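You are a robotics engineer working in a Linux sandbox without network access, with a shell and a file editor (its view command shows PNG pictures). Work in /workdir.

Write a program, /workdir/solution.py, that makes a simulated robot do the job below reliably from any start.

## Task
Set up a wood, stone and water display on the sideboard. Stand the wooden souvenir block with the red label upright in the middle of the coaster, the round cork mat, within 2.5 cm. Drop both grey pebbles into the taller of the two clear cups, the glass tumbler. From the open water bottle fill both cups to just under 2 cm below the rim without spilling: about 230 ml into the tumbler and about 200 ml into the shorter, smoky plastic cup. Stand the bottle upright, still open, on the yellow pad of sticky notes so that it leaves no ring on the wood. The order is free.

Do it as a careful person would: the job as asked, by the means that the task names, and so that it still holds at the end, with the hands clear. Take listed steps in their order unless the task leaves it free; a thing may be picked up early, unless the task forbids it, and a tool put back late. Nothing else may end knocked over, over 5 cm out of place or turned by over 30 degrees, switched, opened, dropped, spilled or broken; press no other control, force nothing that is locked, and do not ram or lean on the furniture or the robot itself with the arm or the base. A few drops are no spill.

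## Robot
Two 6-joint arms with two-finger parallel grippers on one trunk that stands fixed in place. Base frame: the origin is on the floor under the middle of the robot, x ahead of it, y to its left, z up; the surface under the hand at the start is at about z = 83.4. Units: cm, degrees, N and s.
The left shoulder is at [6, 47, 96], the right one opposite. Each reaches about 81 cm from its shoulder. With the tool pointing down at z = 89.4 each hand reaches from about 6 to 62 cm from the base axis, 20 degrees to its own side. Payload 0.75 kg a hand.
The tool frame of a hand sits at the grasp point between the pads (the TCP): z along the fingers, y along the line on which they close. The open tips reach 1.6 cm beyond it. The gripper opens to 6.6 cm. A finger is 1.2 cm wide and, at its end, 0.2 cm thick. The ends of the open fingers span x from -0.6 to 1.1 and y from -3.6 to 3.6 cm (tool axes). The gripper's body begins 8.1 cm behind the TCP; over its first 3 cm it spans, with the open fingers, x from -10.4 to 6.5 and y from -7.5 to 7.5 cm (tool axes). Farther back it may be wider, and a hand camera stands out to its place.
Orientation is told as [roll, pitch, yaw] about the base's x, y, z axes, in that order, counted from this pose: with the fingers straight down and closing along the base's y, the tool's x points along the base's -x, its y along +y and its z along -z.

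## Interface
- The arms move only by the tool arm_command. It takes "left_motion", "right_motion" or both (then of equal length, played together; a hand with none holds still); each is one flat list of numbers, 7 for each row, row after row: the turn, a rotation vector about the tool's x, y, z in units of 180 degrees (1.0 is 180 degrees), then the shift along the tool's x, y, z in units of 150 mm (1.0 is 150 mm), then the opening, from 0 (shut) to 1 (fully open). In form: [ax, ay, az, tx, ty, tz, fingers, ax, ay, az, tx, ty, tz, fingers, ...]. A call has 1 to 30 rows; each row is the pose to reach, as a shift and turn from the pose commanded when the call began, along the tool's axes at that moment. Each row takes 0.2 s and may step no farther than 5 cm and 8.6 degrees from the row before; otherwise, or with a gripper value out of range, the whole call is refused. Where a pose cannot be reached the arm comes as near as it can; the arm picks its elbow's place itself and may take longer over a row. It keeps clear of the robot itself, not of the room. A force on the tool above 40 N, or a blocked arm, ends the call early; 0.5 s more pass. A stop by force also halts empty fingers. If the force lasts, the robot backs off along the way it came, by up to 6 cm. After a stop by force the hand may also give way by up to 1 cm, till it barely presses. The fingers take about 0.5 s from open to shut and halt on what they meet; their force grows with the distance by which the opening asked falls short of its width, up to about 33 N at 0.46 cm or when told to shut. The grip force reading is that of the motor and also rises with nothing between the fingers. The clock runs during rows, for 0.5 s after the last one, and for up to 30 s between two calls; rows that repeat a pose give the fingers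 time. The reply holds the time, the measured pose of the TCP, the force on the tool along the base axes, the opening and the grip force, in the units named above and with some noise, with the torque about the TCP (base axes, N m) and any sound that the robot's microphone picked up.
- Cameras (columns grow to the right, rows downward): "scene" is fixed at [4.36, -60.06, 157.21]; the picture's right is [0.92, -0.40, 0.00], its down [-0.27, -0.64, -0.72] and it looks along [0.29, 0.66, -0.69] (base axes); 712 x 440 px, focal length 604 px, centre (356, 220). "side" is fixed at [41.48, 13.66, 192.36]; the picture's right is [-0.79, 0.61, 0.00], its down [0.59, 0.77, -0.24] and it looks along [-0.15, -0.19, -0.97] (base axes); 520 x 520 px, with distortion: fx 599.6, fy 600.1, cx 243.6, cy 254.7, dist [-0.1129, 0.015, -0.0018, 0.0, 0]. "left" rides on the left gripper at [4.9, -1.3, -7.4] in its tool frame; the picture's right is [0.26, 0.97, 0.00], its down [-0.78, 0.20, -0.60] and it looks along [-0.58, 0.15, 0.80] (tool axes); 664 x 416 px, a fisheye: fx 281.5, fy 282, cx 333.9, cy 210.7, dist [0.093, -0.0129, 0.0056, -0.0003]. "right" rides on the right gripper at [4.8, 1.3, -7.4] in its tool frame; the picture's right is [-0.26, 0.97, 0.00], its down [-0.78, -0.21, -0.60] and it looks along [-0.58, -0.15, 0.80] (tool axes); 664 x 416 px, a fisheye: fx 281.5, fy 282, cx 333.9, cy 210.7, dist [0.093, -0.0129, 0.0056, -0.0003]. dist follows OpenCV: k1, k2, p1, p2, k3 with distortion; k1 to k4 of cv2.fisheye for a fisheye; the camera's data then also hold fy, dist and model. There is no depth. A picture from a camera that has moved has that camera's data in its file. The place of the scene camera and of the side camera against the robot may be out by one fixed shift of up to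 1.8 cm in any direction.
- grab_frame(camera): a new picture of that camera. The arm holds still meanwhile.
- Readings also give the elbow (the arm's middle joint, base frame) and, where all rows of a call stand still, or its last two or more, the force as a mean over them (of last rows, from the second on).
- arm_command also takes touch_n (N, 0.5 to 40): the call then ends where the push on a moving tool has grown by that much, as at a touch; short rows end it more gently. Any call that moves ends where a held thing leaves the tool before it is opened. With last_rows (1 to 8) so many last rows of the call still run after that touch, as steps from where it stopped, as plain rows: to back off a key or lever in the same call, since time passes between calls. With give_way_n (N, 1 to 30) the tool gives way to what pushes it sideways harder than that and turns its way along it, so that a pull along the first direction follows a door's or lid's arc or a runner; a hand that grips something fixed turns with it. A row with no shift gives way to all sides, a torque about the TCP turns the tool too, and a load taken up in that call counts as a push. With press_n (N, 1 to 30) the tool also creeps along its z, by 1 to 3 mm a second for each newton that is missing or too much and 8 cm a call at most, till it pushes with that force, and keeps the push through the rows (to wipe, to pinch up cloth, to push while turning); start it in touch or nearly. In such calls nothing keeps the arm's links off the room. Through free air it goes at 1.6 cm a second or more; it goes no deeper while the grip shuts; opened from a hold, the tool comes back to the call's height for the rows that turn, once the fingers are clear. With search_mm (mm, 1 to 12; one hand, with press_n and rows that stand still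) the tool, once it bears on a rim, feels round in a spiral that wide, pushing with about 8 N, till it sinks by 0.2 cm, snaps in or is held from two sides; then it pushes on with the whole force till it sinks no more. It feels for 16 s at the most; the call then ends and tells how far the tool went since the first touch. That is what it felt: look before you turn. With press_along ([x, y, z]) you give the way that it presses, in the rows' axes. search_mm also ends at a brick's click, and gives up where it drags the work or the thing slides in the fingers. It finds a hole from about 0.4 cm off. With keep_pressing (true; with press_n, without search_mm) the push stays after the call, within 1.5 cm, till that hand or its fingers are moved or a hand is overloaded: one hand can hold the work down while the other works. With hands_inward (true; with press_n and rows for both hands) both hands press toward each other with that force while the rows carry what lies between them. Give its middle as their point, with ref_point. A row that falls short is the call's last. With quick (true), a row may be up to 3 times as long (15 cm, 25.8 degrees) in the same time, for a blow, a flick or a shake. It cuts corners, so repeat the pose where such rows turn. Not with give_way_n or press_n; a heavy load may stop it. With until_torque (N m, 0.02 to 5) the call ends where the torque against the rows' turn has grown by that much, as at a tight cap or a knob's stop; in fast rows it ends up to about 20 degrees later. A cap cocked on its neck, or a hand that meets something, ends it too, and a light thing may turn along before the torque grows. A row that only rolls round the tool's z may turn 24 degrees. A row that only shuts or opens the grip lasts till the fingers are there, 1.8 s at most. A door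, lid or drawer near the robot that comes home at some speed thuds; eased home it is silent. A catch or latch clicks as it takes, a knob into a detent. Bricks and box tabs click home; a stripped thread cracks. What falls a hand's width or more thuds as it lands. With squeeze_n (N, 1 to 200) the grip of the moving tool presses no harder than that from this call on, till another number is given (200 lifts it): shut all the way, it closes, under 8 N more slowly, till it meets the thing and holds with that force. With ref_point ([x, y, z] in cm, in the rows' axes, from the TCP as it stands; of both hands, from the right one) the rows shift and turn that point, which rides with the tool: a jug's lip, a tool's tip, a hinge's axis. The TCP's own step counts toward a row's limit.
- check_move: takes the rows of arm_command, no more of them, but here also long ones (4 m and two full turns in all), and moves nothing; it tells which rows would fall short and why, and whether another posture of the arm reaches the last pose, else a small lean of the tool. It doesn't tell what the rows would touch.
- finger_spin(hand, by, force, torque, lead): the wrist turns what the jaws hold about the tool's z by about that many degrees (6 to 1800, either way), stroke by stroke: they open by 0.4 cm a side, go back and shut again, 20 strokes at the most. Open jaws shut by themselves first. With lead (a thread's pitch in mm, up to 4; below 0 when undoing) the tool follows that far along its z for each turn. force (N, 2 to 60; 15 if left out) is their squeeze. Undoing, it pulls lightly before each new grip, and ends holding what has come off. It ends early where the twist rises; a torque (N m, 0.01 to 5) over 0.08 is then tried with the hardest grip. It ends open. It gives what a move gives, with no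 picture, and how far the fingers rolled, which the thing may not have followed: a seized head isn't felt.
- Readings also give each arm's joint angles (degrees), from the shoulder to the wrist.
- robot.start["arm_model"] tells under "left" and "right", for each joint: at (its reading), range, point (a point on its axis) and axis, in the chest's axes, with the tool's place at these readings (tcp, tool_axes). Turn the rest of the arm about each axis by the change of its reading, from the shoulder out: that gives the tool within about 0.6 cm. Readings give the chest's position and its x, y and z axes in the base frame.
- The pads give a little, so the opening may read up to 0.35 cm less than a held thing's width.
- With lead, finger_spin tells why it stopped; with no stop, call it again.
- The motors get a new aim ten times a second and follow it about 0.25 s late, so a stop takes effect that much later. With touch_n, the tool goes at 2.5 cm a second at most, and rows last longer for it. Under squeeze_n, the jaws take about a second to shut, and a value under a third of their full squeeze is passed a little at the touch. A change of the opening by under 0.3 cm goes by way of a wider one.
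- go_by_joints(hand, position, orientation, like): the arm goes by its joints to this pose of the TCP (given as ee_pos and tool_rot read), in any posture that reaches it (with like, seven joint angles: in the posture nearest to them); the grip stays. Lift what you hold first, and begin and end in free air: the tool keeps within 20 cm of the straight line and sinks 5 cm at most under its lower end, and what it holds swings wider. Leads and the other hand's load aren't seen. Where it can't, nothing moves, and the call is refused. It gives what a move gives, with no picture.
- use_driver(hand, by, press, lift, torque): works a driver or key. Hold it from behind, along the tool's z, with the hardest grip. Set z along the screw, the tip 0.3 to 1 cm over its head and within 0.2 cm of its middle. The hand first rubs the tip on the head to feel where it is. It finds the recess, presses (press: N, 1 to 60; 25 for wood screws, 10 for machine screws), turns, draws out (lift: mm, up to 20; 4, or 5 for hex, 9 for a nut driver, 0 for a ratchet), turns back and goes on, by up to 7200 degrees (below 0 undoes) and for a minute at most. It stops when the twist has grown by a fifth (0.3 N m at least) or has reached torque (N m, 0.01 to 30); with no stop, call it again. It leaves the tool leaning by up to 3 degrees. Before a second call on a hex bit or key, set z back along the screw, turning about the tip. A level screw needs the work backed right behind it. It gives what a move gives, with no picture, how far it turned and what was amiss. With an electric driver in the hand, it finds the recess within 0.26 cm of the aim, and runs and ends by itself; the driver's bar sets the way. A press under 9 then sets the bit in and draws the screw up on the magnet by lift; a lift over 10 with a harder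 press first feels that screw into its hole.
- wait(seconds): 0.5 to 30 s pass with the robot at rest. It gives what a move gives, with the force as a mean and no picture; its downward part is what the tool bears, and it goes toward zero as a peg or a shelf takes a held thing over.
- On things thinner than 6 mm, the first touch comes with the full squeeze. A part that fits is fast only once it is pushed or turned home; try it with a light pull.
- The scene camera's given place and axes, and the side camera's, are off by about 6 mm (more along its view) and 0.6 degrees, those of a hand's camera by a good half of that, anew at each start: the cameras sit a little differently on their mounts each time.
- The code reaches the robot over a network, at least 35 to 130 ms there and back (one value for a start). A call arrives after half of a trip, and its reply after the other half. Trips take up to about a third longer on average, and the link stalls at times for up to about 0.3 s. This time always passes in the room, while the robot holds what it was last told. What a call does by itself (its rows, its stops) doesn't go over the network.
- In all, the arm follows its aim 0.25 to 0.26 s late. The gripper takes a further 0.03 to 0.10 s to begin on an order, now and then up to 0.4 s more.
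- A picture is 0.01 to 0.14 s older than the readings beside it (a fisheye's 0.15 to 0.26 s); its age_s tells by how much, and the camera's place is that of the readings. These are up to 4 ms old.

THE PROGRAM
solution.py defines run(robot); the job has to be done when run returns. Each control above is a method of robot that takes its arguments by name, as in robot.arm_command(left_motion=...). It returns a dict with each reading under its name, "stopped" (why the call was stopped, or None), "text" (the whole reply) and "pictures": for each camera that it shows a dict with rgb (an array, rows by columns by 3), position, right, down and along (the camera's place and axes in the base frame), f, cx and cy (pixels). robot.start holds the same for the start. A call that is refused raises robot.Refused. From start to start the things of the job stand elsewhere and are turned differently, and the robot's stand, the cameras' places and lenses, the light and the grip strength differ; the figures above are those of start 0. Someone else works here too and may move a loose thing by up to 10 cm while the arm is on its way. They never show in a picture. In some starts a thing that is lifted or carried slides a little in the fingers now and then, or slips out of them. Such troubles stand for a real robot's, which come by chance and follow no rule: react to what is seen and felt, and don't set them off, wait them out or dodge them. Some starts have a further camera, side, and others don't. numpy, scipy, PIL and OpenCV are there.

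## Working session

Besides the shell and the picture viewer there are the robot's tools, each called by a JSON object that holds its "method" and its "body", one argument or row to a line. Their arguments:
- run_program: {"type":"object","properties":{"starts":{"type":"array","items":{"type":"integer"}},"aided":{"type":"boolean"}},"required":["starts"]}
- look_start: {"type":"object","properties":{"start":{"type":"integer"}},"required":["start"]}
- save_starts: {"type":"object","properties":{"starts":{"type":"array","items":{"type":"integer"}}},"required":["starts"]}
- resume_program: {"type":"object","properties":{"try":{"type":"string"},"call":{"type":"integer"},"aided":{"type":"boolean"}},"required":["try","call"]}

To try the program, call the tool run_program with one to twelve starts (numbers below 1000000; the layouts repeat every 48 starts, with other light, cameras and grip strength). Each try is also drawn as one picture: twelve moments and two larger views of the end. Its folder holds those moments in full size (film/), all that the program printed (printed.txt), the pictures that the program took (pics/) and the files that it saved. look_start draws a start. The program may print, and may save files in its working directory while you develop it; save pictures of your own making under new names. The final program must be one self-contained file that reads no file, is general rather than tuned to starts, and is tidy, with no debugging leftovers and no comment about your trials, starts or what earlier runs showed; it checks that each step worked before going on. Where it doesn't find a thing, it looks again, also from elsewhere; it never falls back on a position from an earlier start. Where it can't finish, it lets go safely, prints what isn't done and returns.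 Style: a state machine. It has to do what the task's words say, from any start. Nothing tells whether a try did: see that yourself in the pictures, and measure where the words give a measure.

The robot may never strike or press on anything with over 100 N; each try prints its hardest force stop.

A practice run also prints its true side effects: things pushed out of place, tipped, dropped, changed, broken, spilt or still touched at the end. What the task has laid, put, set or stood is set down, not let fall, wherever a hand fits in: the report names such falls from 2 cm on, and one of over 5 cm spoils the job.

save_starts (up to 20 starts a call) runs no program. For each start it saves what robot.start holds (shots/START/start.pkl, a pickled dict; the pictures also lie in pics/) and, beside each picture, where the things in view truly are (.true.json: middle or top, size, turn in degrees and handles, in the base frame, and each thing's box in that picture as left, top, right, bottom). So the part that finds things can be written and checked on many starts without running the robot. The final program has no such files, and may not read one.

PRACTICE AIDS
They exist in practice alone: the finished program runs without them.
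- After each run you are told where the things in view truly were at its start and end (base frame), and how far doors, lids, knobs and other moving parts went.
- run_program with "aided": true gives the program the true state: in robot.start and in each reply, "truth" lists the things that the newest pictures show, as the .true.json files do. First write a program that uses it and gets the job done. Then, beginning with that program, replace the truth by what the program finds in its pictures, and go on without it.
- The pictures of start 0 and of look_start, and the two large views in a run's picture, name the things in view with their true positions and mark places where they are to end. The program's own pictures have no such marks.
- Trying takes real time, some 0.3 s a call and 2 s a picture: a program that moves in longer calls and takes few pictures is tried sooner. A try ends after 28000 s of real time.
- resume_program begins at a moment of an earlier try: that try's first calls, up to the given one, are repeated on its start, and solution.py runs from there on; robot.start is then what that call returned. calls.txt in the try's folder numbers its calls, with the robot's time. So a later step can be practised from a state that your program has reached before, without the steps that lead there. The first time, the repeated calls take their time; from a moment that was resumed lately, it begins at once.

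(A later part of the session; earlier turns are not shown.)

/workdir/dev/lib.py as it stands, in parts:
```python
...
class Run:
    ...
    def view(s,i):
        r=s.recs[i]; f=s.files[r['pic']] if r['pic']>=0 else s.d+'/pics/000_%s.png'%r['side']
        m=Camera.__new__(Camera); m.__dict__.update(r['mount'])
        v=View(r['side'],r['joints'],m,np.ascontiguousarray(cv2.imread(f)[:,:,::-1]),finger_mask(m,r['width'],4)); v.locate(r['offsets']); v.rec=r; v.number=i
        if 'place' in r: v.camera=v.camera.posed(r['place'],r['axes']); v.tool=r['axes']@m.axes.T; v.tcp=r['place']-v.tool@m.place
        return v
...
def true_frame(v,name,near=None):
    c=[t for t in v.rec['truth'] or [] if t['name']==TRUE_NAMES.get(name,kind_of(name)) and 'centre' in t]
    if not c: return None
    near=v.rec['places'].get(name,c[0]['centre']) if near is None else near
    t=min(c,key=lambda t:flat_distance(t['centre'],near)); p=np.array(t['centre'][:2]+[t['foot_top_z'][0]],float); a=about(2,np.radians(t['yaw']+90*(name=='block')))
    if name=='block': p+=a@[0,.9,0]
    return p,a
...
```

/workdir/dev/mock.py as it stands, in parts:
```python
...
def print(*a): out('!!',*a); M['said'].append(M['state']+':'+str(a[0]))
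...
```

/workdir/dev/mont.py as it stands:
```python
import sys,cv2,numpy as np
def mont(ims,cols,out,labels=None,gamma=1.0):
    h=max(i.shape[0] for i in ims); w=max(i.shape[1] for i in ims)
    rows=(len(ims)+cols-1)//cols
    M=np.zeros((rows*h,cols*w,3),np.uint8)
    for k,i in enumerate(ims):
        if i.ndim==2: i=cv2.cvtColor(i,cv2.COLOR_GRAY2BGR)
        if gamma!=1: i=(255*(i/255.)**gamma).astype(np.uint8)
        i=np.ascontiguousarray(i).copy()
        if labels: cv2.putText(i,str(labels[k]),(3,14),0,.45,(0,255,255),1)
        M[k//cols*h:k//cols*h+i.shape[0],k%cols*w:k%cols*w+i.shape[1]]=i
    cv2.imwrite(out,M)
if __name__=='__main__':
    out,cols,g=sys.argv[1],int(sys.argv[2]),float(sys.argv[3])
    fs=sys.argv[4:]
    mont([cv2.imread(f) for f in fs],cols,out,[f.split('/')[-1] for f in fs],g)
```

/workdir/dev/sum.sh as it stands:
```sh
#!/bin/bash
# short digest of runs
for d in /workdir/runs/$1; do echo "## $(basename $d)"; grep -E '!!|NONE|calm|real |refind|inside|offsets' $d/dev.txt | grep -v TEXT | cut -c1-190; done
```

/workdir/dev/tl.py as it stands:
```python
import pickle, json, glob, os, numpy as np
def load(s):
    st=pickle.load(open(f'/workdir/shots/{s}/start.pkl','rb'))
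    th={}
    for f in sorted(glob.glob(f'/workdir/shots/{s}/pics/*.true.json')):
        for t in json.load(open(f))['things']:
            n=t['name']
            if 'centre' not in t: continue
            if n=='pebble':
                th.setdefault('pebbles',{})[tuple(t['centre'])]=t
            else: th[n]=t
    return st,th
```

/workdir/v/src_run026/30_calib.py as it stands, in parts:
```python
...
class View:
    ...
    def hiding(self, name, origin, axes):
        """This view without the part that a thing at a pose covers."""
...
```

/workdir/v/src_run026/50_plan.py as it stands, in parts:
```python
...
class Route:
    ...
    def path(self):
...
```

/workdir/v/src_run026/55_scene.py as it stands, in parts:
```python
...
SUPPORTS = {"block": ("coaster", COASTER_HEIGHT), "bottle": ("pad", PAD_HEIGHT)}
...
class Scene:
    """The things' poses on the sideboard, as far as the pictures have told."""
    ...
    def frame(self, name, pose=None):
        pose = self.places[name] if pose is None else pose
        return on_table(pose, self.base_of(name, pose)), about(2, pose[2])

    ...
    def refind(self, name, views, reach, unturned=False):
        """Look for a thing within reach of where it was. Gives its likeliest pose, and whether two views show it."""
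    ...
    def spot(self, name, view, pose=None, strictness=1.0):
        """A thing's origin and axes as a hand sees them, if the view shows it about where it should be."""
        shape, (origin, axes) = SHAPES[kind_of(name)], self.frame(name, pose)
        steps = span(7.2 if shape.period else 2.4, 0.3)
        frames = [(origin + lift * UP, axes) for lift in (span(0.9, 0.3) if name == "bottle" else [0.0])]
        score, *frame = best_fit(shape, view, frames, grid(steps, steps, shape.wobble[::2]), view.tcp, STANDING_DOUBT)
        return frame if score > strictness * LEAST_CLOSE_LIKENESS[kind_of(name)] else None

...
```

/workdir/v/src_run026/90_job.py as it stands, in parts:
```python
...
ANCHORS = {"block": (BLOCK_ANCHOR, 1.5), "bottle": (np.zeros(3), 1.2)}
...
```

{"method": "run_program", "body": {
  "starts": [163,164,165,166,167,168,169,170],
  "aided": true
}}

```text
start 163: the program ran to its end; ended at 417 s after 307 calls; force stops 0; side effects: none; picture: runs/026_start163/film.png
truly, at the start (base frame, cm): wooden souvenir block middle [37.5, -5.3, 89.7], turned -90.0 degrees; coaster top [30.4, 10.6, 84.0], turned 12.0 degrees; pebble middle [28.1, -27.1, 84.1], turned 79.0 degrees; tumbler middle [34.1, -17.9, 88.0], turned 90.0 degrees; pebble middle [49.7, -20.9, 84.1], turned -18.0 degrees; water bottle middle [38.7, -35.7, 94.1], turned 144.0 degrees; clear pen cup middle [50.0, -13.0, 87.2], turned -18.0 degrees; sticky notes middle [52.1, -30.6, 83.9], turned -6.0 degrees; model ship middle [45.3, 63.0, 103.6], turned -90.0 degrees; forest picture block middle [39.5, 54.7, 87.4], turned -90.0 degrees; lid middle [47.0, -44.7, 84.1], turned -90.0 degrees; keepsake chest lid middle [50.4, 15.2, 95.4], turned to -0.0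 degrees (shut 0.0, open 92.0); camera middle [48.5, 10.8, 101.1], turned -90.0 degrees
truly, at the end (base frame, cm): wooden souvenir block middle [30.2, 10.2, 90.3], turned -90.0 degrees; coaster top [30.4, 10.7, 84.0], turned 12.0 degrees; pebble middle [33.3, -16.1, 85.2], turned -46.0 degrees; tumbler middle [34.1, -17.9, 88.0], turned 90.0 degrees; pebble middle [34.7, -19.6, 85.3], turned -51.0 degrees; water bottle middle [51.6, -30.6, 95.1], turned 155.0 degrees; clear pen cup middle [50.0, -13.0, 87.2], turned -18.0 degrees; sticky notes middle [52.1, -30.6, 83.9], turned -6.0 degrees; model ship middle [45.3, 63.0, 103.6], turned -90.0 degrees; right light bar button middle [52.2, -54.3, 95.6], slid to -0.0 (shut 0.0, open 0.3); lid middle [47.0, -44.7, 84.1], turned -90.0 degrees; keepsake chest lid middle [50.4, 15.2, 95.4], turned to -0.0 degrees (shut 0.0, open 92.0)
truly, parts that move: keepsake chest lid turns from 0 (shut) to 92 (open) degrees: -0 at the start, -0 to -0 on the way, -0 at the end; right light bar button slides from 0 (shut) to 3 (open) mm: -0 at the start, -0 to -0 on the way, -0 at the end; keepsake chest drawer slides from 0 (shut) to 90 (open) mm: 0 at the start, 0 to 0 on the way, 0 at the end; sideboard drawer slides from 0 (shut) to 195 (open) mm: 0 at the start, 0 to 0 on the way, 0 at the end

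start 164: the program ran to its end; ended at 432 s after 342 calls; force stops 0; side effects: none; picture: runs/026_start164/film.png
truly, at the start (base frame, cm): wooden souvenir block middle [48.0, 4.4, 89.7], turned -90.0 degrees; coaster top [46.3, 21.7, 84.0], turned 155.0 degrees; pebble middle [50.3, -22.5, 84.1], turned 54.0 degrees; tumbler middle [42.5, -11.8, 88.0], turned -148.0 degrees; pebble middle [65.2, -17.6, 84.1], turned -53.0 degrees; water bottle middle [51.9, -30.1, 94.1], turned 28.0 degrees; clear pen cup middle [64.2, -7.6, 87.2], turned -16.0 degrees; sticky notes middle [65.4, -26.3, 83.9], turned 82.0 degrees; coaster middle [46.3, 21.7, 83.7], turned 155.0 degrees; camera middle [61.9, 14.4, 101.1], turned -90.0 degrees; keepsake chest lid middle [63.8, 18.8, 95.4], turned to -0.0 degrees (shut 0.0, open 92.0); brass trophy middle [63.3, 3.1, 93.1], turned -90.0 degrees
truly, at the end (base frame, cm): wooden souvenir block middle [46.0, 21.5, 90.3], turned -90.0 degrees; coaster top [46.3, 21.7, 84.0], turned 155.0 degrees; pebble middle [43.8, -12.4, 85.2], turned 139.0 degrees; tumbler middle [42.5, -11.8, 88.0], turned -148.0 degrees; pebble middle [40.6, -11.7, 85.3], turned -38.0 degrees; water bottle middle [65.7, -26.5, 95.1], turned 28.0 degrees; clear pen cup middle [64.2, -7.6, 87.2], turned -16.0 degrees; sticky notes middle [65.4, -24.0, 83.9], turned 79.0 degrees; model ship middle [55.3, 62.9, 103.6], turned -90.0 degrees; forest picture block middle [49.5, 54.7, 87.4], turned -90.0 degrees; right light bar button middle [62.2, -54.3, 95.6], slid to -0.0 (shut 0.0, open 0.3)
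truly, parts that move: keepsake chest lid turns from 0 (shut) to 92 (open) degrees: -0 at the start, -0 to -0 on the way, -0 at the end; right light bar button slides from 0 (shut) to 3 (open) mm: -0 at the start, -0 to -0 on the way, -0 at the end; keepsake chest drawer slides from 0 (shut) to 90 (open) mm: -0 at the start, -0 to -0 on the way, -0 at the end; sideboard drawer slides from 0 (shut) to 195 (open) mm: 0 at the start, 0 to 0 on the way, 0 at the end

start 165: the program ran to its end; ended at 462 s after 359 calls; force stops 0; side effects: none; picture: runs/026_start165/film.png
truly, at the start (base frame, cm): wooden souvenir block middle [32.7, 6.9, 89.7], turned -90.0 degrees; coaster top [34.9, 25.7, 84.0], turned -70.0 degrees; pebble middle [27.6, -19.4, 84.1], turned 105.0 degrees; tumbler middle [30.0, -8.6, 88.0], turned 11.0 degrees; pebble middle [38.3, -28.5, 84.1], turned 2.0 degrees; water bottle middle [52.5, -28.5, 94.1], turned 76.0 degrees; clear pen cup middle [55.7, -2.1, 87.2], turned 96.0 degrees; sticky notes middle [48.9, -12.4, 83.9], turned 102.0 degrees; camera middle [48.5, 20.1, 101.1], turned -90.0 degrees; brass trophy middle [50.0, 8.8, 93.1], turned -90.0 degrees; keepsake chest lid middle [50.4, 24.5, 95.4], turned to -0.0 degrees (shut 0.0, open 92.0); lid middle [47.0, -35.3, 84.1], turned -90.0 degrees; coaster middle [34.9, 25.7, 83.7], turned -70.0 degrees; keepsake chest middle [50.7, 24.5, 89.0], turned -90.0 degrees; right light bar button middle [52.2, -54.3, 95.6], slid to -0.0 (shut 0.0, open 0.3); keepsake chest drawer middle [48.6, 24.5, 85.7], slid to 0.0 (shut 0.0, open 9.0)
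truly, at the end (base frame, cm): wooden souvenir block middle [35.3, 25.0, 90.3], turned -75.0 degrees; coaster top [34.9, 25.7, 84.0], turned -70.0 degrees; pebble middle [30.5, -9.6, 85.2], turned -17.0 degrees; tumbler middle [30.4, -8.8, 88.0], turned 11.0 degrees; pebble middle [28.8, -7.3, 85.3], turned 0.0 degrees; water bottle middle [48.8, -12.1, 95.1], turned 70.0 degrees; clear pen cup middle [55.7, -2.1, 87.2], turned 96.0 degrees; sticky notes middle [48.9, -12.4, 83.9], turned 102.0 degrees; model ship middle [45.3, 63.0, 103.6], turned -90.0 degrees; forest picture block middle [39.5, 54.7, 87.4], turned -90.0 degrees; right light bar button middle [52.2, -54.3, 95.6], slid to -0.0 (shut 0.0, open 0.3); camera middle [48.5, 20.1, 101.1], turned -90.0 degrees; keepsake chest lid middle [50.4, 24.5, 95.4], turned to -0.0 degrees (shut 0.0, open 92.0); coaster middle [34.9, 25.7, 83.7], turned -70.0 degrees; lid middle [47.0, -35.3, 84.1], turned -90.0 degrees; keepsake chest middle [50.7, 24.5, 89.0], turned -90.0 degrees
truly, parts that move: keepsake chest lid turns from 0 (shut) to 92 (open) degrees: -0 at the start, -0 to -0 on the way, -0 at the end; right light bar button slides from 0 (shut) to 3 (open) mm: -0 at the start, -0 to -0 on the way, -0 at the end; keepsake chest drawer slides from 0 (shut) to 90 (open) mm: 0 at the start, 0 to 0 on the way, 0 at the end; sideboard drawer slides from 0 (shut) to 195 (open) mm: 0 at the start, 0 to 0 on the way, 0 at the end
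Trouble: the cup is not where it was.

start 166: the program ran to its end; ended at 426 s after 339 calls; force stops 0; side effects: none; picture: runs/026_start166/film.png
truly, at the start (base frame, cm): wooden souvenir block middle [35.5, -4.5, 89.7], turned -90.0 degrees; coaster top [32.4, 9.2, 84.0], turned -180.0 degrees; pebble middle [39.7, -22.9, 84.1], turned -72.0 degrees; tumbler middle [30.3, -18.0, 88.0], turned -90.0 degrees; pebble middle [29.2, -33.1, 84.1], turned 84.0 degrees; water bottle middle [36.8, -38.0, 94.1], turned -16.0 degrees; clear pen cup middle [48.8, -11.0, 87.2], turned 173.0 degrees; sticky notes middle [51.8, -42.1, 83.9], turned -142.0 degrees; model ship middle [45.3, 58.0, 103.6], turned -90.0 degrees; right light bar button middle [52.2, -59.3, 95.6], slid to -0.0 (shut 0.0, open 0.3); forest picture block middle [39.5, 49.7, 87.4], turned -90.0 degrees; lid middle [43.3, -46.0, 84.1], turned -90.0 degrees; keepsake chest lid middle [46.7, 13.8, 95.4], turned to -0.0 degrees (shut 0.0, open 92.0); camera middle [44.8, 9.4, 101.1], turned -90.0 degrees
truly, at the end (base frame, cm): wooden souvenir block middle [32.5, 8.5, 90.3], turned -105.0 degrees; coaster top [32.4, 9.2, 84.0], turned -180.0 degrees; pebble middle [31.8, -17.0, 85.3], turned -148.0 degrees; tumbler middle [30.3, -18.0, 88.0], turned -90.0 degrees; pebble middle [32.1, -19.1, 85.3], turned 175.0 degrees; water bottle middle [52.2, -42.2, 95.1], turned -25.0 degrees; clear pen cup middle [48.8, -11.0, 87.2], turned 173.0 degrees; sticky notes middle [51.8, -42.1, 83.9], turned -141.0 degrees; model ship middle [45.3, 58.0, 103.6], turned -90.0 degrees; forest picture block middle [39.5, 49.7, 87.4], turned -90.0 degrees; right light bar button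 middle [52.2, -59.3, 95.6], slid to -0.0 (shut 0.0, open 0.3); lid middle [43.3, -46.0, 84.1], turned -90.0 degrees; keepsake chest lid middle [46.7, 13.8, 95.4], turned to -0.0 degrees (shut 0.0, open 92.0); camera middle [44.8, 9.4, 101.1], turned -90.0 degrees
truly, parts that move: right light bar button slides from 0 (shut) to 3 (open) mm: -0 at the start, -0 to -0 on the way, -0 at the end; keepsake chest lid turns from 0 (shut) to 92 (open) degrees: -0 at the start, -0 to -0 on the way, -0 at the end; keepsake chest drawer slides from 0 (shut) to 90 (open) mm: 0 at the start, 0 to 0 on the way, 0 at the end; sideboard drawer slides from 0 (shut) to 195 (open) mm: 0 at the start, 0 to 0 on the way, 0 at the end
Trouble: the pebble 1 is not where it was.

start 167: the program ran to its end; ended at 413 s after 324 calls; force stops 0; side effects: none; picture: runs/026_start167/film.png
truly, at the start (base frame, cm): wooden souvenir block middle [31.1, 13.3, 89.7], turned -90.0 degrees; coaster top [36.2, 30.7, 84.0], turned -5.0 degrees; pebble middle [26.9, -19.5, 84.1], turned 71.0 degrees; tumbler middle [30.3, -9.4, 88.0], turned -100.0 degrees; pebble middle [47.7, -24.9, 84.1], turned 8.0 degrees; water bottle middle [35.1, -30.5, 94.1], turned 164.0 degrees; clear pen cup middle [55.0, -7.7, 87.2], turned 7.0 degrees; sticky notes middle [43.4, -16.2, 83.9], turned -5.0 degrees; camera middle [48.5, 21.7, 101.1], turned -90.0 degrees; brass trophy middle [50.0, 10.4, 93.1], turned -90.0 degrees; keepsake chest lid middle [50.4, 26.1, 95.4], turned to -0.0 degrees (shut 0.0, open 92.0); lid middle [47.0, -33.7, 84.1], turned -90.0 degrees; coaster middle [36.2, 30.7, 83.7], turned -5.0 degrees; keepsake chest middle [50.7, 26.1, 89.0], turned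 -90.0 degrees; keepsake chest drawer middle [48.6, 26.1, 85.7], slid to 0.0 (shut 0.0, open 9.0); sideboard drawer middle [39.1, 10.8, 73.6], slid to 0.0 (shut 0.0, open 19.5)
truly, at the end (base frame, cm): wooden souvenir block middle [36.1, 30.4, 90.3], turned -75.0 degrees; coaster top [36.3, 30.6, 84.0], turned -4.0 degrees; pebble middle [29.0, -10.4, 85.2], turned -169.0 degrees; tumbler middle [30.3, -9.4, 88.0], turned -99.0 degrees; pebble middle [31.0, -8.7, 85.3], turned 39.0 degrees; water bottle middle [43.2, -16.4, 95.1], turned 178.0 degrees; clear pen cup middle [55.0, -7.7, 87.2], turned 7.0 degrees; sticky notes middle [43.4, -16.2, 83.9], turned -5.0 degrees; model ship middle [45.2, 63.0, 103.6], turned -90.0 degrees; right light bar button middle [52.2, -54.3, 95.6], slid to -0.0 (shut 0.0, open 0.3); forest picture block middle [39.5, 54.7, 87.4], turned -90.0 degrees; camera middle [48.5, 21.7, 101.1], turned -90.0 degrees; coaster middle [36.3, 30.6, 83.7], turned -4.0 degrees; keepsake chest lid middle [50.4, 26.1, 95.4], turned to -0.0 degrees (shut 0.0, open 92.0); lid middle [47.0, -33.7, 84.1], turned -90.0 degrees; keepsake chest middle [50.7, 26.1, 89.0], turned -90.0 degrees
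truly, parts that move: keepsake chest lid turns from 0 (shut) to 92 (open) degrees: -0 at the start, -0 to -0 on the way, -0 at the end; keepsake chest drawer slides from 0 (shut) to 90 (open) mm: 0 at the start, 0 to 0 on the way, 0 at the end; sideboard drawer slides from 0 (shut) to 195 (open) mm: 0 at the start, 0 to 0 on the way, 0 at the end; right light bar button slides from 0 (shut) to 3 (open) mm: -0 at the start, -0 to -0 on the way, -0 at the end

start 168: the program ran to its end; ended at 392 s after 318 calls; force stops 0; side effects: none; picture: runs/026_start168/film.png
truly, at the start (base frame, cm): wooden souvenir block middle [42.7, 4.0, 89.7], turned -90.0 degrees; coaster top [37.3, 19.1, 84.0], turned -41.0 degrees; pebble middle [34.7, -24.0, 84.1], turned -176.0 degrees; tumbler middle [38.8, -16.3, 88.0], turned 168.0 degrees; pebble middle [59.1, -18.9, 84.1], turned -40.0 degrees; water bottle middle [42.8, -36.7, 94.1], turned -15.0 degrees; clear pen cup middle [59.2, -7.8, 87.2], turned 107.0 degrees; sticky notes middle [60.0, -34.9, 83.9], turned 107.0 degrees; camera middle [53.5, 15.8, 101.1], turned -90.0 degrees; coaster middle [37.3, 19.1, 83.7], turned -41.0 degrees; keepsake chest lid middle [55.4, 20.2, 95.4], turned to -0.0 degrees (shut 0.0, open 92.0); brass trophy middle [55.0, 4.5, 93.1], turned -90.0 degrees; keepsake chest drawer middle [53.6, 20.2, 85.7], slid to 0.0 (shut 0.0, open 9.0); keepsake chest middle [55.7, 20.2, 89.0], turned -90.0 degrees; lid middle [52.0, -39.6, 84.1], turned -90.0 degrees; sideboard drawer middle [44.1, 5.8, 73.6], slid to 0.0 (shut 0.0, open 19.5)
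truly, at the end (base frame, cm): wooden souvenir block middle [37.2, 17.9, 90.3], turned -105.0 degrees; coaster top [37.3, 19.2, 84.0], turned -41.0 degrees; pebble middle [40.5, -14.2, 85.9], turned 148.0 degrees; tumbler middle [38.9, -16.3, 88.0], turned 166.0 degrees; pebble middle [38.5, -17.1, 85.3], turned -24.0 degrees; water bottle middle [59.8, -34.8, 95.1], turned -21.0 degrees; clear pen cup middle [59.2, -7.8, 87.2], turned 107.0 degrees; sticky notes middle [60.0, -34.9, 83.9], turned 107.0 degrees; model ship middle [50.2, 58.0, 103.6], turned -90.0 degrees; forest picture block middle [44.5, 49.7, 87.4], turned -90.0 degrees; right light bar button middle [57.2, -59.3, 95.6], slid to -0.0 (shut 0.0, open 0.3); lid middle [52.0, -39.6, 84.1], turned -90.0 degrees; coaster middle [37.3, 19.2, 83.7], turned -41.0 degrees; keepsake chest lid middle [55.4, 20.2, 95.4], turned to -0.0 degrees (shut 0.0, open 92.0); camera middle [53.5, 15.8, 101.1], turned -90.0 degrees
truly, parts that move: keepsake chest lid turns from 0 (shut) to 92 (open) degrees: -0 at the start, -0 to -0 on the way, -0 at the end; keepsake chest drawer slides from 0 (shut) to 90 (open) mm: 0 at the start, 0 to 0 on the way, 0 at the end; sideboard drawer slides from 0 (shut) to 195 (open) mm: 0 at the start, 0 to 0 on the way, 0 at the end; right light bar button slides from 0 (shut) to 3 (open) mm: -0 at the start, -0 to -0 on the way, -0 at the end

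start 169: the program ran to its end; ended at 465 s after 356 calls; force stops 0; side effects: none; picture: runs/026_start169/film.png
truly, at the start (base frame, cm): wooden souvenir block middle [37.0, 2.0, 89.7], turned -90.0 degrees; coaster top [30.5, 18.0, 84.0], turned 165.0 degrees; pebble middle [29.8, -8.4, 84.1], turned 99.0 degrees; tumbler middle [38.6, -13.5, 88.0], turned -87.0 degrees; pebble middle [51.8, -30.4, 84.1], turned 143.0 degrees; water bottle middle [41.0, -39.3, 94.1], turned 28.0 degrees; clear pen cup middle [53.8, -9.8, 87.2], turned -120.0 degrees; sticky notes middle [54.6, -21.8, 83.9], turned 6.0 degrees; model ship middle [45.3, 63.0, 103.6], turned -90.0 degrees; forest picture block middle [39.5, 54.7, 87.4], turned -90.0 degrees; lid middle [49.6, -41.0, 84.1], turned -90.0 degrees; right light bar button middle [52.2, -54.3, 95.6], slid to -0.0 (shut 0.0, open 0.3); keepsake chest lid middle [53.0, 18.8, 95.4], turned to -0.0 degrees (shut 0.0, open 92.0); camera middle [51.1, 14.4, 101.1], turned -90.0 degrees; coaster middle [30.5, 18.0, 83.7], turned 165.0 degrees
truly, at the end (base frame, cm): wooden souvenir block middle [30.3, 17.3, 90.3], turned -90.0 degrees; coaster top [30.5, 17.9, 84.0], turned 166.0 degrees; pebble middle [40.3, -12.4, 85.2], turned 142.0 degrees; tumbler middle [38.6, -13.5, 88.0], turned -87.0 degrees; pebble middle [37.5, -13.7, 85.3], turned 143.0 degrees; water bottle middle [54.3, -22.2, 95.1], turned 35.0 degrees; clear pen cup middle [53.8, -9.8, 87.2], turned -120.0 degrees; sticky notes middle [54.6, -21.8, 83.9], turned 6.0 degrees; right light bar button middle [52.2, -54.3, 95.6], slid to -0.0 (shut 0.0, open 0.3); lid middle [49.6, -41.0, 84.1], turned -90.0 degrees; coaster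 middle [30.5, 17.9, 83.7], turned 166.0 degrees; keepsake chest lid middle [53.0, 18.8, 95.4], turned to -0.0 degrees (shut 0.0, open 92.0); camera middle [51.1, 14.4, 101.1], turned -90.0 degrees
truly, parts that move: right light bar button slides from 0 (shut) to 3 (open) mm: -0 at the start, -0 to -0 on the way, -0 at the end; keepsake chest lid turns from 0 (shut) to 92 (open) degrees: -0 at the start, -0 to -0 on the way, -0 at the end; keepsake chest drawer slides from 0 (shut) to 90 (open) mm: 0 at the start, 0 to 0 on the way, 0 at the end; sideboard drawer slides from 0 (shut) to 195 (open) mm: 0 at the start, 0 to 0 on the way, 0 at the end
Trouble: the pebble 1 is not where it was.

start 170: the program ran to its end; ended at 432 s after 328 calls; force stops 0; side effects: none; picture: runs/026_start170/film.png
truly, at the start (base frame, cm): wooden souvenir block middle [31.2, 0.3, 89.7], turned -90.0 degrees; coaster top [32.4, 15.1, 84.0], turned -109.0 degrees; pebble middle [34.9, -27.3, 84.1], turned -158.0 degrees; tumbler middle [29.7, -19.3, 88.0], turned 15.0 degrees; pebble middle [40.3, -28.8, 84.1], turned -168.0 degrees; water bottle middle [34.0, -36.1, 94.1], turned 114.0 degrees; clear pen cup middle [50.5, -18.1, 87.2], turned -110.0 degrees; sticky notes middle [52.5, -36.4, 83.9], turned 177.0 degrees; model ship middle [45.2, 58.0, 103.6], turned -90.0 degrees; forest picture block middle [39.5, 49.7, 87.4], turned -90.0 degrees; right light bar button middle [52.2, -59.3, 95.6], slid to -0.0 (shut 0.0, open 0.3); lid middle [43.5, -46.0, 84.1], turned -90.0 degrees; keepsake chest lid middle [47.0, 13.8, 95.4], turned to -0.0 degrees (shut 0.0, open 92.0); camera middle [45.1, 9.4, 101.1], turned -90.0 degrees
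truly, at the end (base frame, cm): wooden souvenir block middle [32.2, 14.5, 90.3], turned -106.0 degrees; coaster top [32.4, 15.1, 84.0], turned -110.0 degrees; pebble middle [28.3, -17.5, 85.5], turned 174.0 degrees; tumbler middle [29.7, -19.2, 88.0], turned 16.0 degrees; pebble middle [29.9, -19.6, 85.3], turned -149.0 degrees; water bottle middle [52.6, -36.1, 95.1], turned 119.0 degrees; clear pen cup middle [50.5, -18.1, 87.2], turned -110.0 degrees; sticky notes middle [52.5, -36.4, 83.9], turned 177.0 degrees; model ship middle [45.2, 58.0, 103.6], turned -90.0 degrees; forest picture block middle [39.5, 49.7, 87.4], turned -90.0 degrees; right light bar button middle [52.2, -59.3, 95.6], slid to -0.0 (shut 0.0, open 0.3); lid middle [43.5, -46.0, 84.1], turned -90.0 degrees; keepsake chest lid middle [47.0, 13.8, 95.4], turned to -0.0 degrees (shut 0.0, open 92.0); camera middle [45.1, 9.4, 101.1], turned -90.0 degrees
truly, parts that move: right light bar button slides from 0 (shut) to 3 (open) mm: -0 at the start, -0 to -0 on the way, -0 at the end; keepsake chest lid turns from 0 (shut) to 92 (open) degrees: -0 at the start, -0 to -0 on the way, -0 at the end; keepsake chest drawer slides from 0 (shut) to 90 (open) mm: 0 at the start, 0 to 0 on the way, 0 at the end; sideboard drawer slides from 0 (shut) to 195 (open) mm: 0 at the start, 0 to 0 on the way, 0 at the end
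```

```bash
cd /workdir; dev/sum.sh '026*' | grep -v offsets | cut -c1-170; grep -vE 'shift' runs/026_start164/dev.txt | tail -22 | cut -c1-200
```

```text
## 026_start163
 73 116.3    refind block [15, 16]  0.57[30.8 10.9  0. ] 0.57[30.8 10.9  0. ] 0.56[30.9 10.9  0. ]; 0.52[30.8 10.8  0. ] 0.52[30.7 10.9  0. ] 0.52[30.7 10.8  0. ]; -> [30
109 167.3    inside v21 1
140 208.6    inside v26 2
213 294.0    level v40 tilt 46.2 46 peak 6.85 (0.52) est 6.71+-0.14 bias 0.3 ease 24 content 273 prior 6.26 calm
224 308.3    level v42 tilt 45.6 46 peak 7.20 (0.53) est 7.27+-0.12 bias 0.3 ease 24 content 250 prior 7.34 calm
260 350.0    level v52 tilt 45.5 46 peak 4.70 (0.71) est 4.66+-0.11 bias 0.6 ease 24 content 92 prior 4.47 calm
273 367.2    level v55 tilt 45.7 46 peak 5.60 (0.74) est 5.61+-0.10 bias 0.3 ease 24 content 54 prior 5.60 calm
305 407.2    refind bottle [58, 59]  0.69[ 52.2 -31.1   0. ]; 0.64[ 51.7 -31.    0. ]; -> [ 52.15 -31.12   0.  ] True truth [ 51.6 -30.6  84.4]
307 416.7 real 975 s, cpu 71 s, pictures 60
## 026_start164
 77 121.7    refind block [15, 16]  0.62[46.2 21.9 -0. ] 0.62[46.2 21.8 -0. ] 0.33[53.2  8.1  0.4]; 0.66[46.1 22.  -0. ] 0.65[46.1 22.1 -0. ] 0.32[53.4  9.5  0.4]; -> [46
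114 172.6    inside v21 1
155 217.7    inside v26 2
229 296.8    level v40 tilt 47.2 47 peak 5.85 (0.45) est 5.98+-0.21 bias 0.6 ease 28 content 304 prior 6.08 calm
249 315.7    level v45 tilt 47.7 48 peak 7.45 (0.41) est 7.43+-0.12 bias 0.4 ease 28 content 245 prior 7.34 calm
287 357.7    level v55 tilt 45.3 45 peak 4.45 (0.80) est 4.47+-0.12 bias -0.1 ease 26 content 93 prior 4.54 calm
304 376.3    level v59 tilt 47.3 47 peak 5.55 (0.83) est 5.52+-0.10 bias -0.2 ease 27 content 51 prior 5.54 calm
340 421.9    refind bottle [62, 63]  0.42[ 66.5 -26.8   0. ] 0.24[ 67.9 -25.4   0. ]; 0.64[ 66.1 -26.8   0. ]; -> [ 66.07 -26.8    0.  ] True truth [ 65.7 -26.5  84.4]
342 432.1 real 1023 s, cpu 69 s, pictures 64
## 026_start165
 72 116.2    refind block [15, 16]  0.59[35.1 26.4  0.3] 0.59[35.1 26.4  0.3] 0.59[35.2 26.2  0.3]; 0.60[35.1 26.5  0.3] 0.60[35.1 26.5  0.3] 0.60[35.1 26.5  0.3]; -> [35
109 167.7    inside v21 1
148 216.9    inside v26 2
222 301.4    level v41 tilt 47.2 47 peak 6.35 (0.40) est 6.12+-0.33 bias 0.4 ease 27 content 299 prior 5.92 calm
242 320.5    level v46 tilt 46.3 46 peak 7.45 (0.33) est 7.43+-0.12 bias -0.1 ease 26 content 245 prior 7.33 calm
255 340.1    spot cup v50 left range 41 scores [0.2  0.22 0.25 0.26 0.24] NONE
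255 340.1 !! Trouble: the cup is not where it was.
263 350.6    refind cup [51, 52]  0.54[56.  -1.7  0. ] 0.36[57.5 -2.1  0. ] 0.28[56.2  5.8  0. ]; -> [56.  -1.7  0. ] True truth [55.7 -2.1 83.4]
306 391.8    level v64 tilt 46.6 46 peak 4.65 (0.63) est 4.60+-0.13 bias -1.5 ease 22 content 88 prior 4.54 calm
322 410.0    level v68 tilt 46.3 46 peak 5.50 (0.58) est 5.51+-0.12 bias -1.7 ease 21 content 51 prior 5.57 calm
357 452.0    refind bottle [71, 72]  0.61[ 49.5 -12.1   0. ]; 0.68[ 49.2 -12.3   0. ]; -> [ 49.23 -12.28   0.  ] True truth [ 48.8 -12.1  84.4]
359 461.9 real 1064 s, cpu 78 s, pictures 73
## 026_start166
 76 110.7    refind block [15, 16]  0.59[33.4  9.9 -0.3] 0.59[33.4  9.8 -0.3] 0.59[33.4  9.8 -0.3]; 0.64[33.3  9.5 -0.3] 0.64[33.4  9.6 -0.3] 0.64[33.4  9.7 -0.3]; -> [33
 85 129.3    spot pebble 1 v18 right range 14 scores [0.3  0.3  0.18 0.41 0.34] NONE
 85 129.3 !! Trouble: the pebble 1 is not where it was.
 95 146.5    refind pebble 1 [19, 20]  0.59[ 29.9 -32.9   0. ] 0.32[ 33.  -42.6   2.1] 0.32[ 37.5 -41.3   1. ]; -> [ 29.89 -32.87   0.  ] True truth [ 29.2 -33.1  83.4]
132 189.1    inside v25 1
163 224.5    inside v30 2
234 300.0    level v44 tilt 45.8 47 peak 6.10 (0.45) est 6.13+-0.19 bias 1.3 ease 29 content 298 prior 6.08 calm
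252 317.8    level v48 tilt 46.0 47 peak 7.35 (0.41) est 7.36+-0.13 bias 1.2 ease 29 content 249 prior 7.32 calm
291 359.6    level v59 tilt 45.7 46 peak 4.55 (0.79) est 4.52+-0.10 bias 0.3 ease 26 content 96 prior 4.49 calm
308 378.0    level v63 tilt 45.8 46 peak 5.55 (0.82) est 5.55+-0.10 bias -0.0 ease 25 content 55 prior 5.58 calm
337 415.2    refind bottle [66, 67]  0.49[ 53. -42.   0.] 0.32[ 51.3 -41.5   0. ] 0.24[ 48.9 -52.8   0. ]; 0.69[ 52.7 -41.8   0. ] 0.26[ 46.5 -49.2   0. ] 0.25[ 48.2 -51.
339 425.6 real 994 s, cpu 75 s, pictures 68
## 026_start167
 71 115.6    refind block [15, 16]  0.58[35.7 31.1  0.3] 0.58[35.7 31.1  0.3] 0.58[35.7 31.   0.3]; 0.62[35.4 31.2  0.3] 0.62[35.4 31.2  0.3] 0.62[35.4 31.3  0.3]; -> [35
102 160.2    inside v21 1
139 204.9    inside v26 2
218 287.3    level v42 tilt 46.5 47 peak 6.60 (0.40) est 6.55+-0.17 bias 0.3 ease 26 content 281 prior 6.10 calm
232 302.3    level v45 tilt 46.2 46 peak 7.35 (0.35) est 7.35+-0.13 bias 0.3 ease 26 content 249 prior 7.23 calm
271 344.0    level v56 tilt 46.4 46 peak 4.65 (0.78) est 4.58+-0.14 bias 0.6 ease 24 content 95 prior 4.48 calm
291 364.1    level v61 tilt 46.2 46 peak 5.65 (0.75) est 5.64+-0.12 bias -0.4 ease 24 content 52 prior 5.53 calm
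322 401.6    refind bottle [64, 65]  0.59[ 43.1 -16.1   0. ] 0.25[ 40.7 -16.1   0. ]; 0.70[ 43.  -16.4   0. ]; -> [ 43.  -16.4   0. ] True truth [ 43.2 -16.4  84.4]
324 412.6 real 987 s, cpu 72 s, pictures 66
## 026_start168
 73 110.0    refind block [15, 16]  0.53[37.1 18.5 -0.3] 0.53[37.  18.5 -0.3] 0.53[37.1 18.6 -0.3]; 0.58[36.8 18.8 -0.2] 0.58[36.9 18.8 -0.2]; -> [36.83 18.8  -0.18] True
107 156.7    inside v21 1
137 191.2    inside v26 1
141 194.4    inside v27 2
214 269.7    level v42 tilt 45.9 46 peak 6.55 (0.46) est 6.44+-0.19 bias 0.9 ease 27 content 286 prior 6.29 calm
231 286.4    level v46 tilt 46.5 47 peak 7.20 (0.45) est 7.24+-0.11 bias 0.5 ease 26 content 252 prior 7.24 calm
269 326.9    level v57 tilt 46.6 47 peak 4.55 (0.82) est 4.56+-0.10 bias 0.9 ease 25 content 99 prior 4.50 calm
286 344.8    level v61 tilt 46.6 47 peak 5.45 (0.87) est 5.48+-0.10 bias 0.2 ease 25 content 62 prior 5.56 calm
316 382.8    refind bottle [64, 65]  0.41[ 58.5 -34.9   0. ]; 0.61[ 58.8 -34.6   0. ]; -> [ 58.8  -34.59   0.  ] True truth [ 59.8 -34.8  84.4]
318 392.2 real 936 s, cpu 70 s, pictures 66
## 026_start169
 79 123.7    refind block [15, 16]  0.53[31.1 18.2  0. ] 0.53[31.2 18.2  0. ] 0.53[31.2 18.2 -0. ]; 0.52[31.  18.3  0. ] 0.51[31.  18.4  0. ] 0.51[31.  18.4  0. ]; -> [31
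 88 144.9    spot pebble 1 v18 right range 14 scores [ 0.    0.13  0.04 -0.02  0.04] NONE
 88 144.9 !! Trouble: the pebble 1 is not where it was.
 98 160.8    refind pebble 1 [19, 20]  0.72[ 46.4 -22.3   1. ]; -> [ 46.41 -22.34   1.05] True truth [ 46.4 -22.   83.4]
135 204.7    inside v25 1
173 249.5    inside v30 2
248 331.6    level v46 tilt 46.6 46 peak 6.45 (0.41) est 6.21+-0.21 bias 0.1 ease 26 content 295 prior 6.09 calm
265 349.4    level v50 tilt 46.7 46 peak 7.30 (0.35) est 7.34+-0.17 bias -0.0 ease 26 content 249 prior 7.30 calm
302 391.2    level v60 tilt 46.4 46 peak 4.60 (0.76) est 4.55+-0.13 bias 0.6 ease 26 content 96 prior 4.50 calm
320 411.4    level v64 tilt 46.3 46 peak 5.70 (0.74) est 5.67+-0.12 bias 0.1 ease 25 content 51 prior 5.63 calm
354 453.6    refind bottle [67, 68]  0.67[ 54.7 -22.4   0. ]; 0.63[ 54.3 -22.7   0. ]; -> [ 54.74 -22.38   0.  ] True truth [ 54.3 -22.2  84.4]
356 464.6 real 1059 s, cpu 76 s, pictures 69
## 026_start170
 71 105.6    refind block [15, 16]  0.56[32.8 15.4 -0.2] 0.56[32.8 15.4 -0.2] 0.39[32.7 14.3 -0.4]; 0.57[32.7 15.7 -0.2] 0.56[32.8 15.7 -0.2] 0.56[32.5 15.8 -0.2]; -> [32
102 149.3    inside v21 1
139 195.8    inside v26 1
143 199.4    inside v27 1
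153 217.5    spot pebble 2 v28 left range 56 scores [0.39 0.35 0.27 0.27 0.15] NONE
153 217.5    spot pebble 2 v29 right range 49 scores [0.   0.   0.   0.16 0.18] NONE
153 217.5    spot pebble 2 v30 left range 55 scores [0.17 0.18 0.11 0.08 0.17] NONE
153 217.5    spot pebble 2 v28 left range 56 scores [0. 0. 0. 0. 0.] NONE
153 217.5    spot pebble 2 v29 right range 49 scores [0.19 0.2  0.21 0.25 0.32] NONE
153 217.5    spot pebble 2 v30 left range 55 scores [0.16 0.13 0.23 0.2  0.18] NONE
153 217.5    spot pebble 2 v28 left range 56 scores [0. 0. 0. 0. 0.] NONE
153 217.5    spot pebble 2 v29 right range 49 scores [0.25 0.15 0.24 0.17 0.26] NONE
153 217.5    spot pebble 2 v30 left range 55 scores [0. 0. 0. 0. 0.] NONE
153 217.5    refind pebble 2 [28, 29, 30]  0.29[ 29.8 -13.4   1.6] 0.28[ 30.9 -23.7   0.5] 0.27[ 30.7 -29.4   2.1]; -> [ 29.81 -18.63   0.  ] False truth [ 29.9 -19.6  84
231 308.2    level v46 tilt 46.3 46 peak 6.80 (0.39) est 6.65+-0.17 bias 0.3 ease 25 content 276 prior 6.23 calm
242 321.7    level v48 tilt 46.1 46 peak 7.35 (0.41) est 7.34+-0.11 bias 0.5 ease 25 content 248 prior 7.21 calm
279 363.3    level v58 tilt 45.4 45 peak 4.55 (0.77) est 4.55+-0.09 bias 0.6 ease 24 content 95 prior 4.51 calm
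293 380.3    level v61 tilt 46.0 46 peak 5.50 (0.78) est 5.49+-0.08 bias 0.4 ease 24 content 57 prior 5.55 calm
325 419.0    refind bottle [64, 65]  0.54[ 53.2 -35.9   0. ]; 0.70[ 52.9 -35.7   0. ]; -> [ 52.92 -35.7    0.  ] True truth [ 52.6 -36.1  84.4]
328 431.7 real 1020 s, cpu 75 s, pictures 66
294 366.4    level v57 tilt 95.2 95 peak 4.90 (0.64) est 4.87+-0.14 bias -0.2 ease 26 content 77 prior 4.87 
297 368.3    level v58 tilt 94.9 95 peak 5.20 (0.63) est 5.19+-0.15 bias -0.2 ease 26 content 64 prior 5.18 
302 375.3 == check_level cup
304 376.3    TRUTH MOVED sticky notes [65.4, -26.3, 83.9] -> [65.4, -24.0, 83.9] tilt 0
304 376.3    level v59 tilt 47.3 47 peak 5.55 (0.83) est 5.52+-0.10 bias -0.2 ease 27 content 51 prior 5.54 calm
304 376.3 == place_bottle bottle
304 376.3    choice stand the bottle on the pad cost 0.0 0.0 q [  27.   34.   95. -133.   37.  145.]
308 383.6    choice look at the pad cost 2.8 [-60.  36.  35.] q [ 46.  46.  55.  25.  28. -31.]
311 386.7    spot pad v60 left range 36 scores [0.66 0.66 0.66 0.64 0.66] err [ 0.29 -1.64  0.11] yaw 80 tilt 0.4
313 388.1    held v61 [0.59 0.59 0.43 0.53 0.56] change [0.11 0.   0.02] [ 0.  -0.5 -0. ] tilt 0.6 w 5.67 true tilt 0 centre err [ 0.17 -0.17  0.56]
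325 399.0    touch_down right err [ 0.01 -0.03 -0.02] 0.7deg F [2. 1. 1.] w 5.67 above [ 0.01 -0.03  0.63]
326 400.2    release right err [-0.03 -0.07 -0.22] 0.5deg F [ 0. -0.  2.] w 6.62
330 406.7 == check_stand bottle
330 406.7    choice look at the bottle cost 1.2 [45. 60. 30.] q [   5.   13.   71. -161.  -74.  139.]
335 413.4    TRUTH MOVED water bottle [65.3, -26.6, 98.0] -> [65.7, -26.5, 95.1] tilt 0
335 413.4    choice look at the bottle cost 1.8 [-15.  60.  30.] q [ 37.  22.  57. -23.  83.  51.]
340 421.9    spot bottle v62 right range 37 scores [0.64 0.47 0.63 0.64 0.63] err [ 0.45 -0.38  0.21] yaw 0 tilt 0.7
340 421.9    spot bottle v63 right range 37 scores [0.64 0.64 0.63 0.63 0.63] err [ 0.06 -0.15  0.14] yaw -0 tilt 0.6
340 421.9    refind bottle [62, 63]  0.42[ 66.5 -26.8   0. ] 0.24[ 67.9 -25.4   0. ]; 0.64[ 66.1 -26.8   0. ]; -> [ 66.07 -26.8    0.  ] True truth [ 65.7 -26.5  84.4]
340 421.9    spot pad v62 right range 37 scores [0.62 0.61 0.56 0.57 0.57] err [0.38 0.02 0.14] yaw 80 tilt 0.3
340 421.9 == finish None
342 432.1 real 1023 s, cpu 69 s, pictures 64
```

```bash
cd /workdir && sed -n 60,100p dev/lib.py; cat > dev/t79.py <<'E'
# check_stand: estimated offset of the thing from its support, by several methods, against the truth
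exec(open('/workdir/dev/lib.py').read())
for d in sorted(sum((glob.glob('runs/'+a) for a in sys.argv[1:]),[])):
    if not os.path.exists(d+'/log.pkl') or not glob.glob(d+'/pics/*.png'): continue
    R=Run(d.split('/')[1])
    for name in ('block','bottle'):
        I=[i for i,r in enumerate(R.recs) if r['state']=='check_stand' and r['task']==name][:2]
        if len(I)<2: continue
        sup=SUPPORTS[name][0]; V=[R.view(i) for i in I]; S=Scene(); S.places={k:p.copy() for k,p in R.recs[I[0]]['places'].items()}
        pose,sure=S.refind(name,V,13,True); S.places[name]=pose; anchor=ANCHORS[name][0]
        tt=[true_frame(v,name) for v in V]; ts=[true_frame(v,sup) for v in V]; tt=next((t for t in tt if t),None); ts=next((t for t in ts if t),None)
        if not tt or not ts: print(R.name,name,'no truth'); continue
        mid=lambda f:(f[0]+f[1]@anchor)[:2]; true=mid(tt)-ts[0][:2]
        a=mid(S.frame(name))-S.places[sup][:2]-true; o=''; rel=[]; ss=[]
        for v in V:
            t=S.spot(name,v); s=S.spot(sup,v.hiding(name,*(t or S.frame(name))))
            if t and s: rel.append(mid(t)-s[0][:2]-true); o+=' %s'%rel[-1].round(1)
            else: o+=' -'
            if s: ss.append(s[0][:2])
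        b=np.linalg.norm(mid(S.frame(name))-np.mean(ss,0)-true) if ss else np.nan
        print(R.name[:3],R.name[-3:],name[:3],'true %.1f A %.1f B %.1f C %.1f'%(np.linalg.norm(true),np.linalg.norm(a),b,np.linalg.norm(np.mean(rel,0)) if rel else np.nan),o,flush=True)
E
timeout 560 python dev/t79.py '026_*' '023_*' '021_*' | sort -k3,3 -s
```

```text
        r=s.recs[i]; f=s.files[r['pic']] if r['pic']>=0 else s.d+'/pics/000_%s.png'%r['side']
        m=Camera.__new__(Camera); m.__dict__.update(r['mount'])
        v=View(r['side'],r['joints'],m,np.ascontiguousarray(cv2.imread(f)[:,:,::-1]),finger_mask(m,r['width'],4)); v.locate(r['offsets']); v.rec=r; v.number=i
        if 'place' in r: v.camera=v.camera.posed(r['place'],r['axes']); v.tool=r['axes']@m.axes.T; v.tcp=r['place']-v.tool@m.place
        return v
    def survey(s): return [s.view(i) for i,r in enumerate(s.recs) if 'place' in r]
def true_frame(v,name,near=None):
    c=[t for t in v.rec['truth'] or [] if t['name']==TRUE_NAMES.get(name,kind_of(name)) and 'centre' in t]
    if not c: return None
    near=v.rec['places'].get(name,c[0]['centre']) if near is None else near
    t=min(c,key=lambda t:flat_distance(t['centre'],near)); p=np.array(t['centre'][:2]+[t['foot_top_z'][0]],float); a=about(2,np.radians(t['yaw']+90*(name=='block')))
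    if name=='block': p+=a@[0,.9,0]
    return p,a
def overlay(v,name=None,frame=None,im=None,col=(0,255,0),k=1):
    if im is None:
        im=(255*(v.rgb[:,:,::-1]/255.)**.75).astype(np.uint8); im=cv2.resize(im,None,fx=k,fy=k,interpolation=cv2.INTER_CUBIC)
    if name and frame:
        cam=v.within(*frame).camera; P,T,seen=SHAPES[kind_of(name)].contours(np.zeros((1,3)),cam.place); uv=cam.pixels(P[0][seen[0]])
        for p in uv[v.shows(uv)]: cv2.circle(im,tuple(int((c+.5)*k) for c in p),1,col,-1)
    return im
021 150 blo true 0.5 A 0.2 B 0.2 C 0.3  [0.4 0.2] [ 0.1 -0.2]
021 151 blo true 0.7 A 0.2 B 0.1 C 0.2  [0.3 0.1] [ 0.  -0.1]
021 152 blo true 0.6 A 0.3 B 0.1 C 0.3  [ 0.2 -0.4] [0.3 0. ]
021 153 blo true 0.3 A 0.2 B 0.3 C 0.4  [0.2 0.9] [ 0.4 -0.3]
021 154 blo true 0.2 A 0.3 B 0.3 C 0.4  [0.4 0.2] [ 0.3 -0.3]
021 155 blo true 0.8 A 0.3 B 0.2 C 0.3  [ 0.1 -0.4] [0.5 0.3]
021 156 blo true 0.7 A 0.4 B 0.3 C 0.9  [0.6 0.2] [0.4 1.2]
021 157 blo true 0.9 A 0.1 B 0.2 C 0.3  [ 0.4 -0.3] [0.2 0.4]
023 152 blo true 0.4 A 0.4 B 0.5 C 0.5  [ 0.3 -0.6] [0.5 0.1]
023 156 blo true 0.7 A 0.6 B 0.6 C 0.6  [0.4 0.2] [0.1 0.9]
023 157 blo true 1.0 A 0.3 B 0.4 C 0.7  [0.3 0.2] [0.5 0.9]
023 158 blo true 0.6 A 0.5 B 0.4 C 0.4  [0.1 0.4] [0.7 0.1]
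023 159 blo true 0.1 A 0.2 B 0.3 C 0.4  [0.5 0.2] [ 0.3 -0.3]
023 160 blo true 0.7 A 0.4 B 0.2 C 0.3  [ 0.  -0.2] [0.6 0.1]
023 161 blo true 0.4 A 0.6 B 0.5 C 0.4  [0.5 0.1] [ 0.3 -0.3]
023 162 blo true 0.2 A 0.1 B 0.1 C 0.3  [0.3 0.2] [ 0.2 -0.4]
026 163 blo true 0.4 A 0.4 B 0.3 C 0.2  [-0.1  0.6] [ 0.3 -0.2]
026 164 blo true 0.3 A 0.2 B 0.2 C 0.2  [0.3 0. ] [-0.  -0.3]
026 165 blo true 0.6 A 0.7 B 0.2 C 0.3  [ 0.1 -0.4] [0.5 0.2]
026 166 blo true 0.5 A 0.3 B 0.2 C 0.2  [0.  0.5] [ 0.2 -0. ]
026 167 blo true 0.3 A 0.3 B 0.1 C 0.4  [ 0.3 -0.3] [0.5 0.2]
026 168 blo true 1.1 A 0.2 B 0.3 C 0.3  [0.5 0.3] [ 0.1 -0.3]
026 169 blo true 0.4 A 0.5 B 0.4 C 0.3  [ 0.6 -0.2] [-0.2 -0. ]
026 170 blo true 0.4 A 0.3 B 0.2 C 0.6  [0.3 0. ] [0.3 1. ]
021 150 bot true 0.4 A 0.4 B 0.5 C 0.3  [ 0.4 -0. ] [0.2 0.1]
021 151 bot true 0.3 A 0.3 B 0.3 C 0.3  [0.3 0. ] [0.2 0.1]
021 152 bot true 0.8 A 1.2 B 0.6 C 0.3  [ 0.5 -0.2] [0.1 0.4]
021 153 bot true 0.2 A 0.1 B 0.2 C 0.2  [ 0.3 -0. ] [0.  0.2]
021 154 bot true 0.4 A 0.5 B 0.6 C 0.3  [0.4 0.2] [0.1 0. ]
021 155 bot true 0.4 A 0.9 B 0.7 C 0.2  [ 0.3 -0. ] [ 0.1 -0.1]
021 156 bot true 0.1 A 0.0 B 0.2 C 0.2  [0.2 0. ] [ 0.1 -0.3]
021 157 bot true 0.5 A 0.5 B 0.2 C 0.1  [ 0.2 -0. ] [-0.1  0.1]
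023 152 bot true 0.5 A 0.7 B 0.5 C 0.3  [ 0.4 -0.1] [0.2 0.3]
023 156 bot true 0.1 A 0.2 B 0.1 C 0.1  [ 0.1 -0.2] [-0.1  0.1]
023 157 bot true 0.4 A 0.2 B 0.1 C 0.1  [ 0.2 -0. ] [0. 0.]
023 158 bot true 0.3 A 0.5 B 0.2 C 0.3  [0.2 0.4] [ 0.4 -0.2]
023 159 bot true 0.4 A 0.4 B 0.6 C 0.3  [ 0.3 -0.1] [0.2 0.3]
023 160 bot true 0.5 A 0.8 B 0.8 C 0.5  [0.4 0. ] [0.4 0.3]
023 161 bot true 0.4 A 0.9 B 0.9 C 0.5  [ 0.3 -0.3] [0.7 0.4]
023 162 bot true 0.2 A 0.5 B 0.7 C 0.4  [0.3 0.3] [ 0.4 -0.2]
026 163 bot true 0.5 A 0.7 B 0.8 C 0.4  [0.4 0.1] [ 0.4 -0.1]
026 164 bot true 2.5 A 2.4 B 0.4 C 0.3  [ 0.1 -0.4] [ 0.3 -0.1]
026 165 bot true 0.3 A 0.1 B 0.2 C 0.2  [0.3 0.1] [ 0.1 -0.2]
026 166 bot true 0.4 A 0.5 B 0.1 C 0.2  [ 0. -0.] [-0.3 -0.1]
026 167 bot true 0.3 A 0.2 B 0.1 C 0.1  [ 0.3 -0.1] [-0.2  0.1]
026 168 bot true 0.2 A 0.3 B 0.1 C 0.1  [0.1 0.1] [ 0. -0.]
026 169 bot true 0.5 A 0.5 B 0.7 C 0.3  [0.4 0.1] [0.3 0.1]
026 170 bot true 0.3 A 0.3 B 0.0 C 0.2  [ 0.2 -0.1] [0.1 0.1]
```

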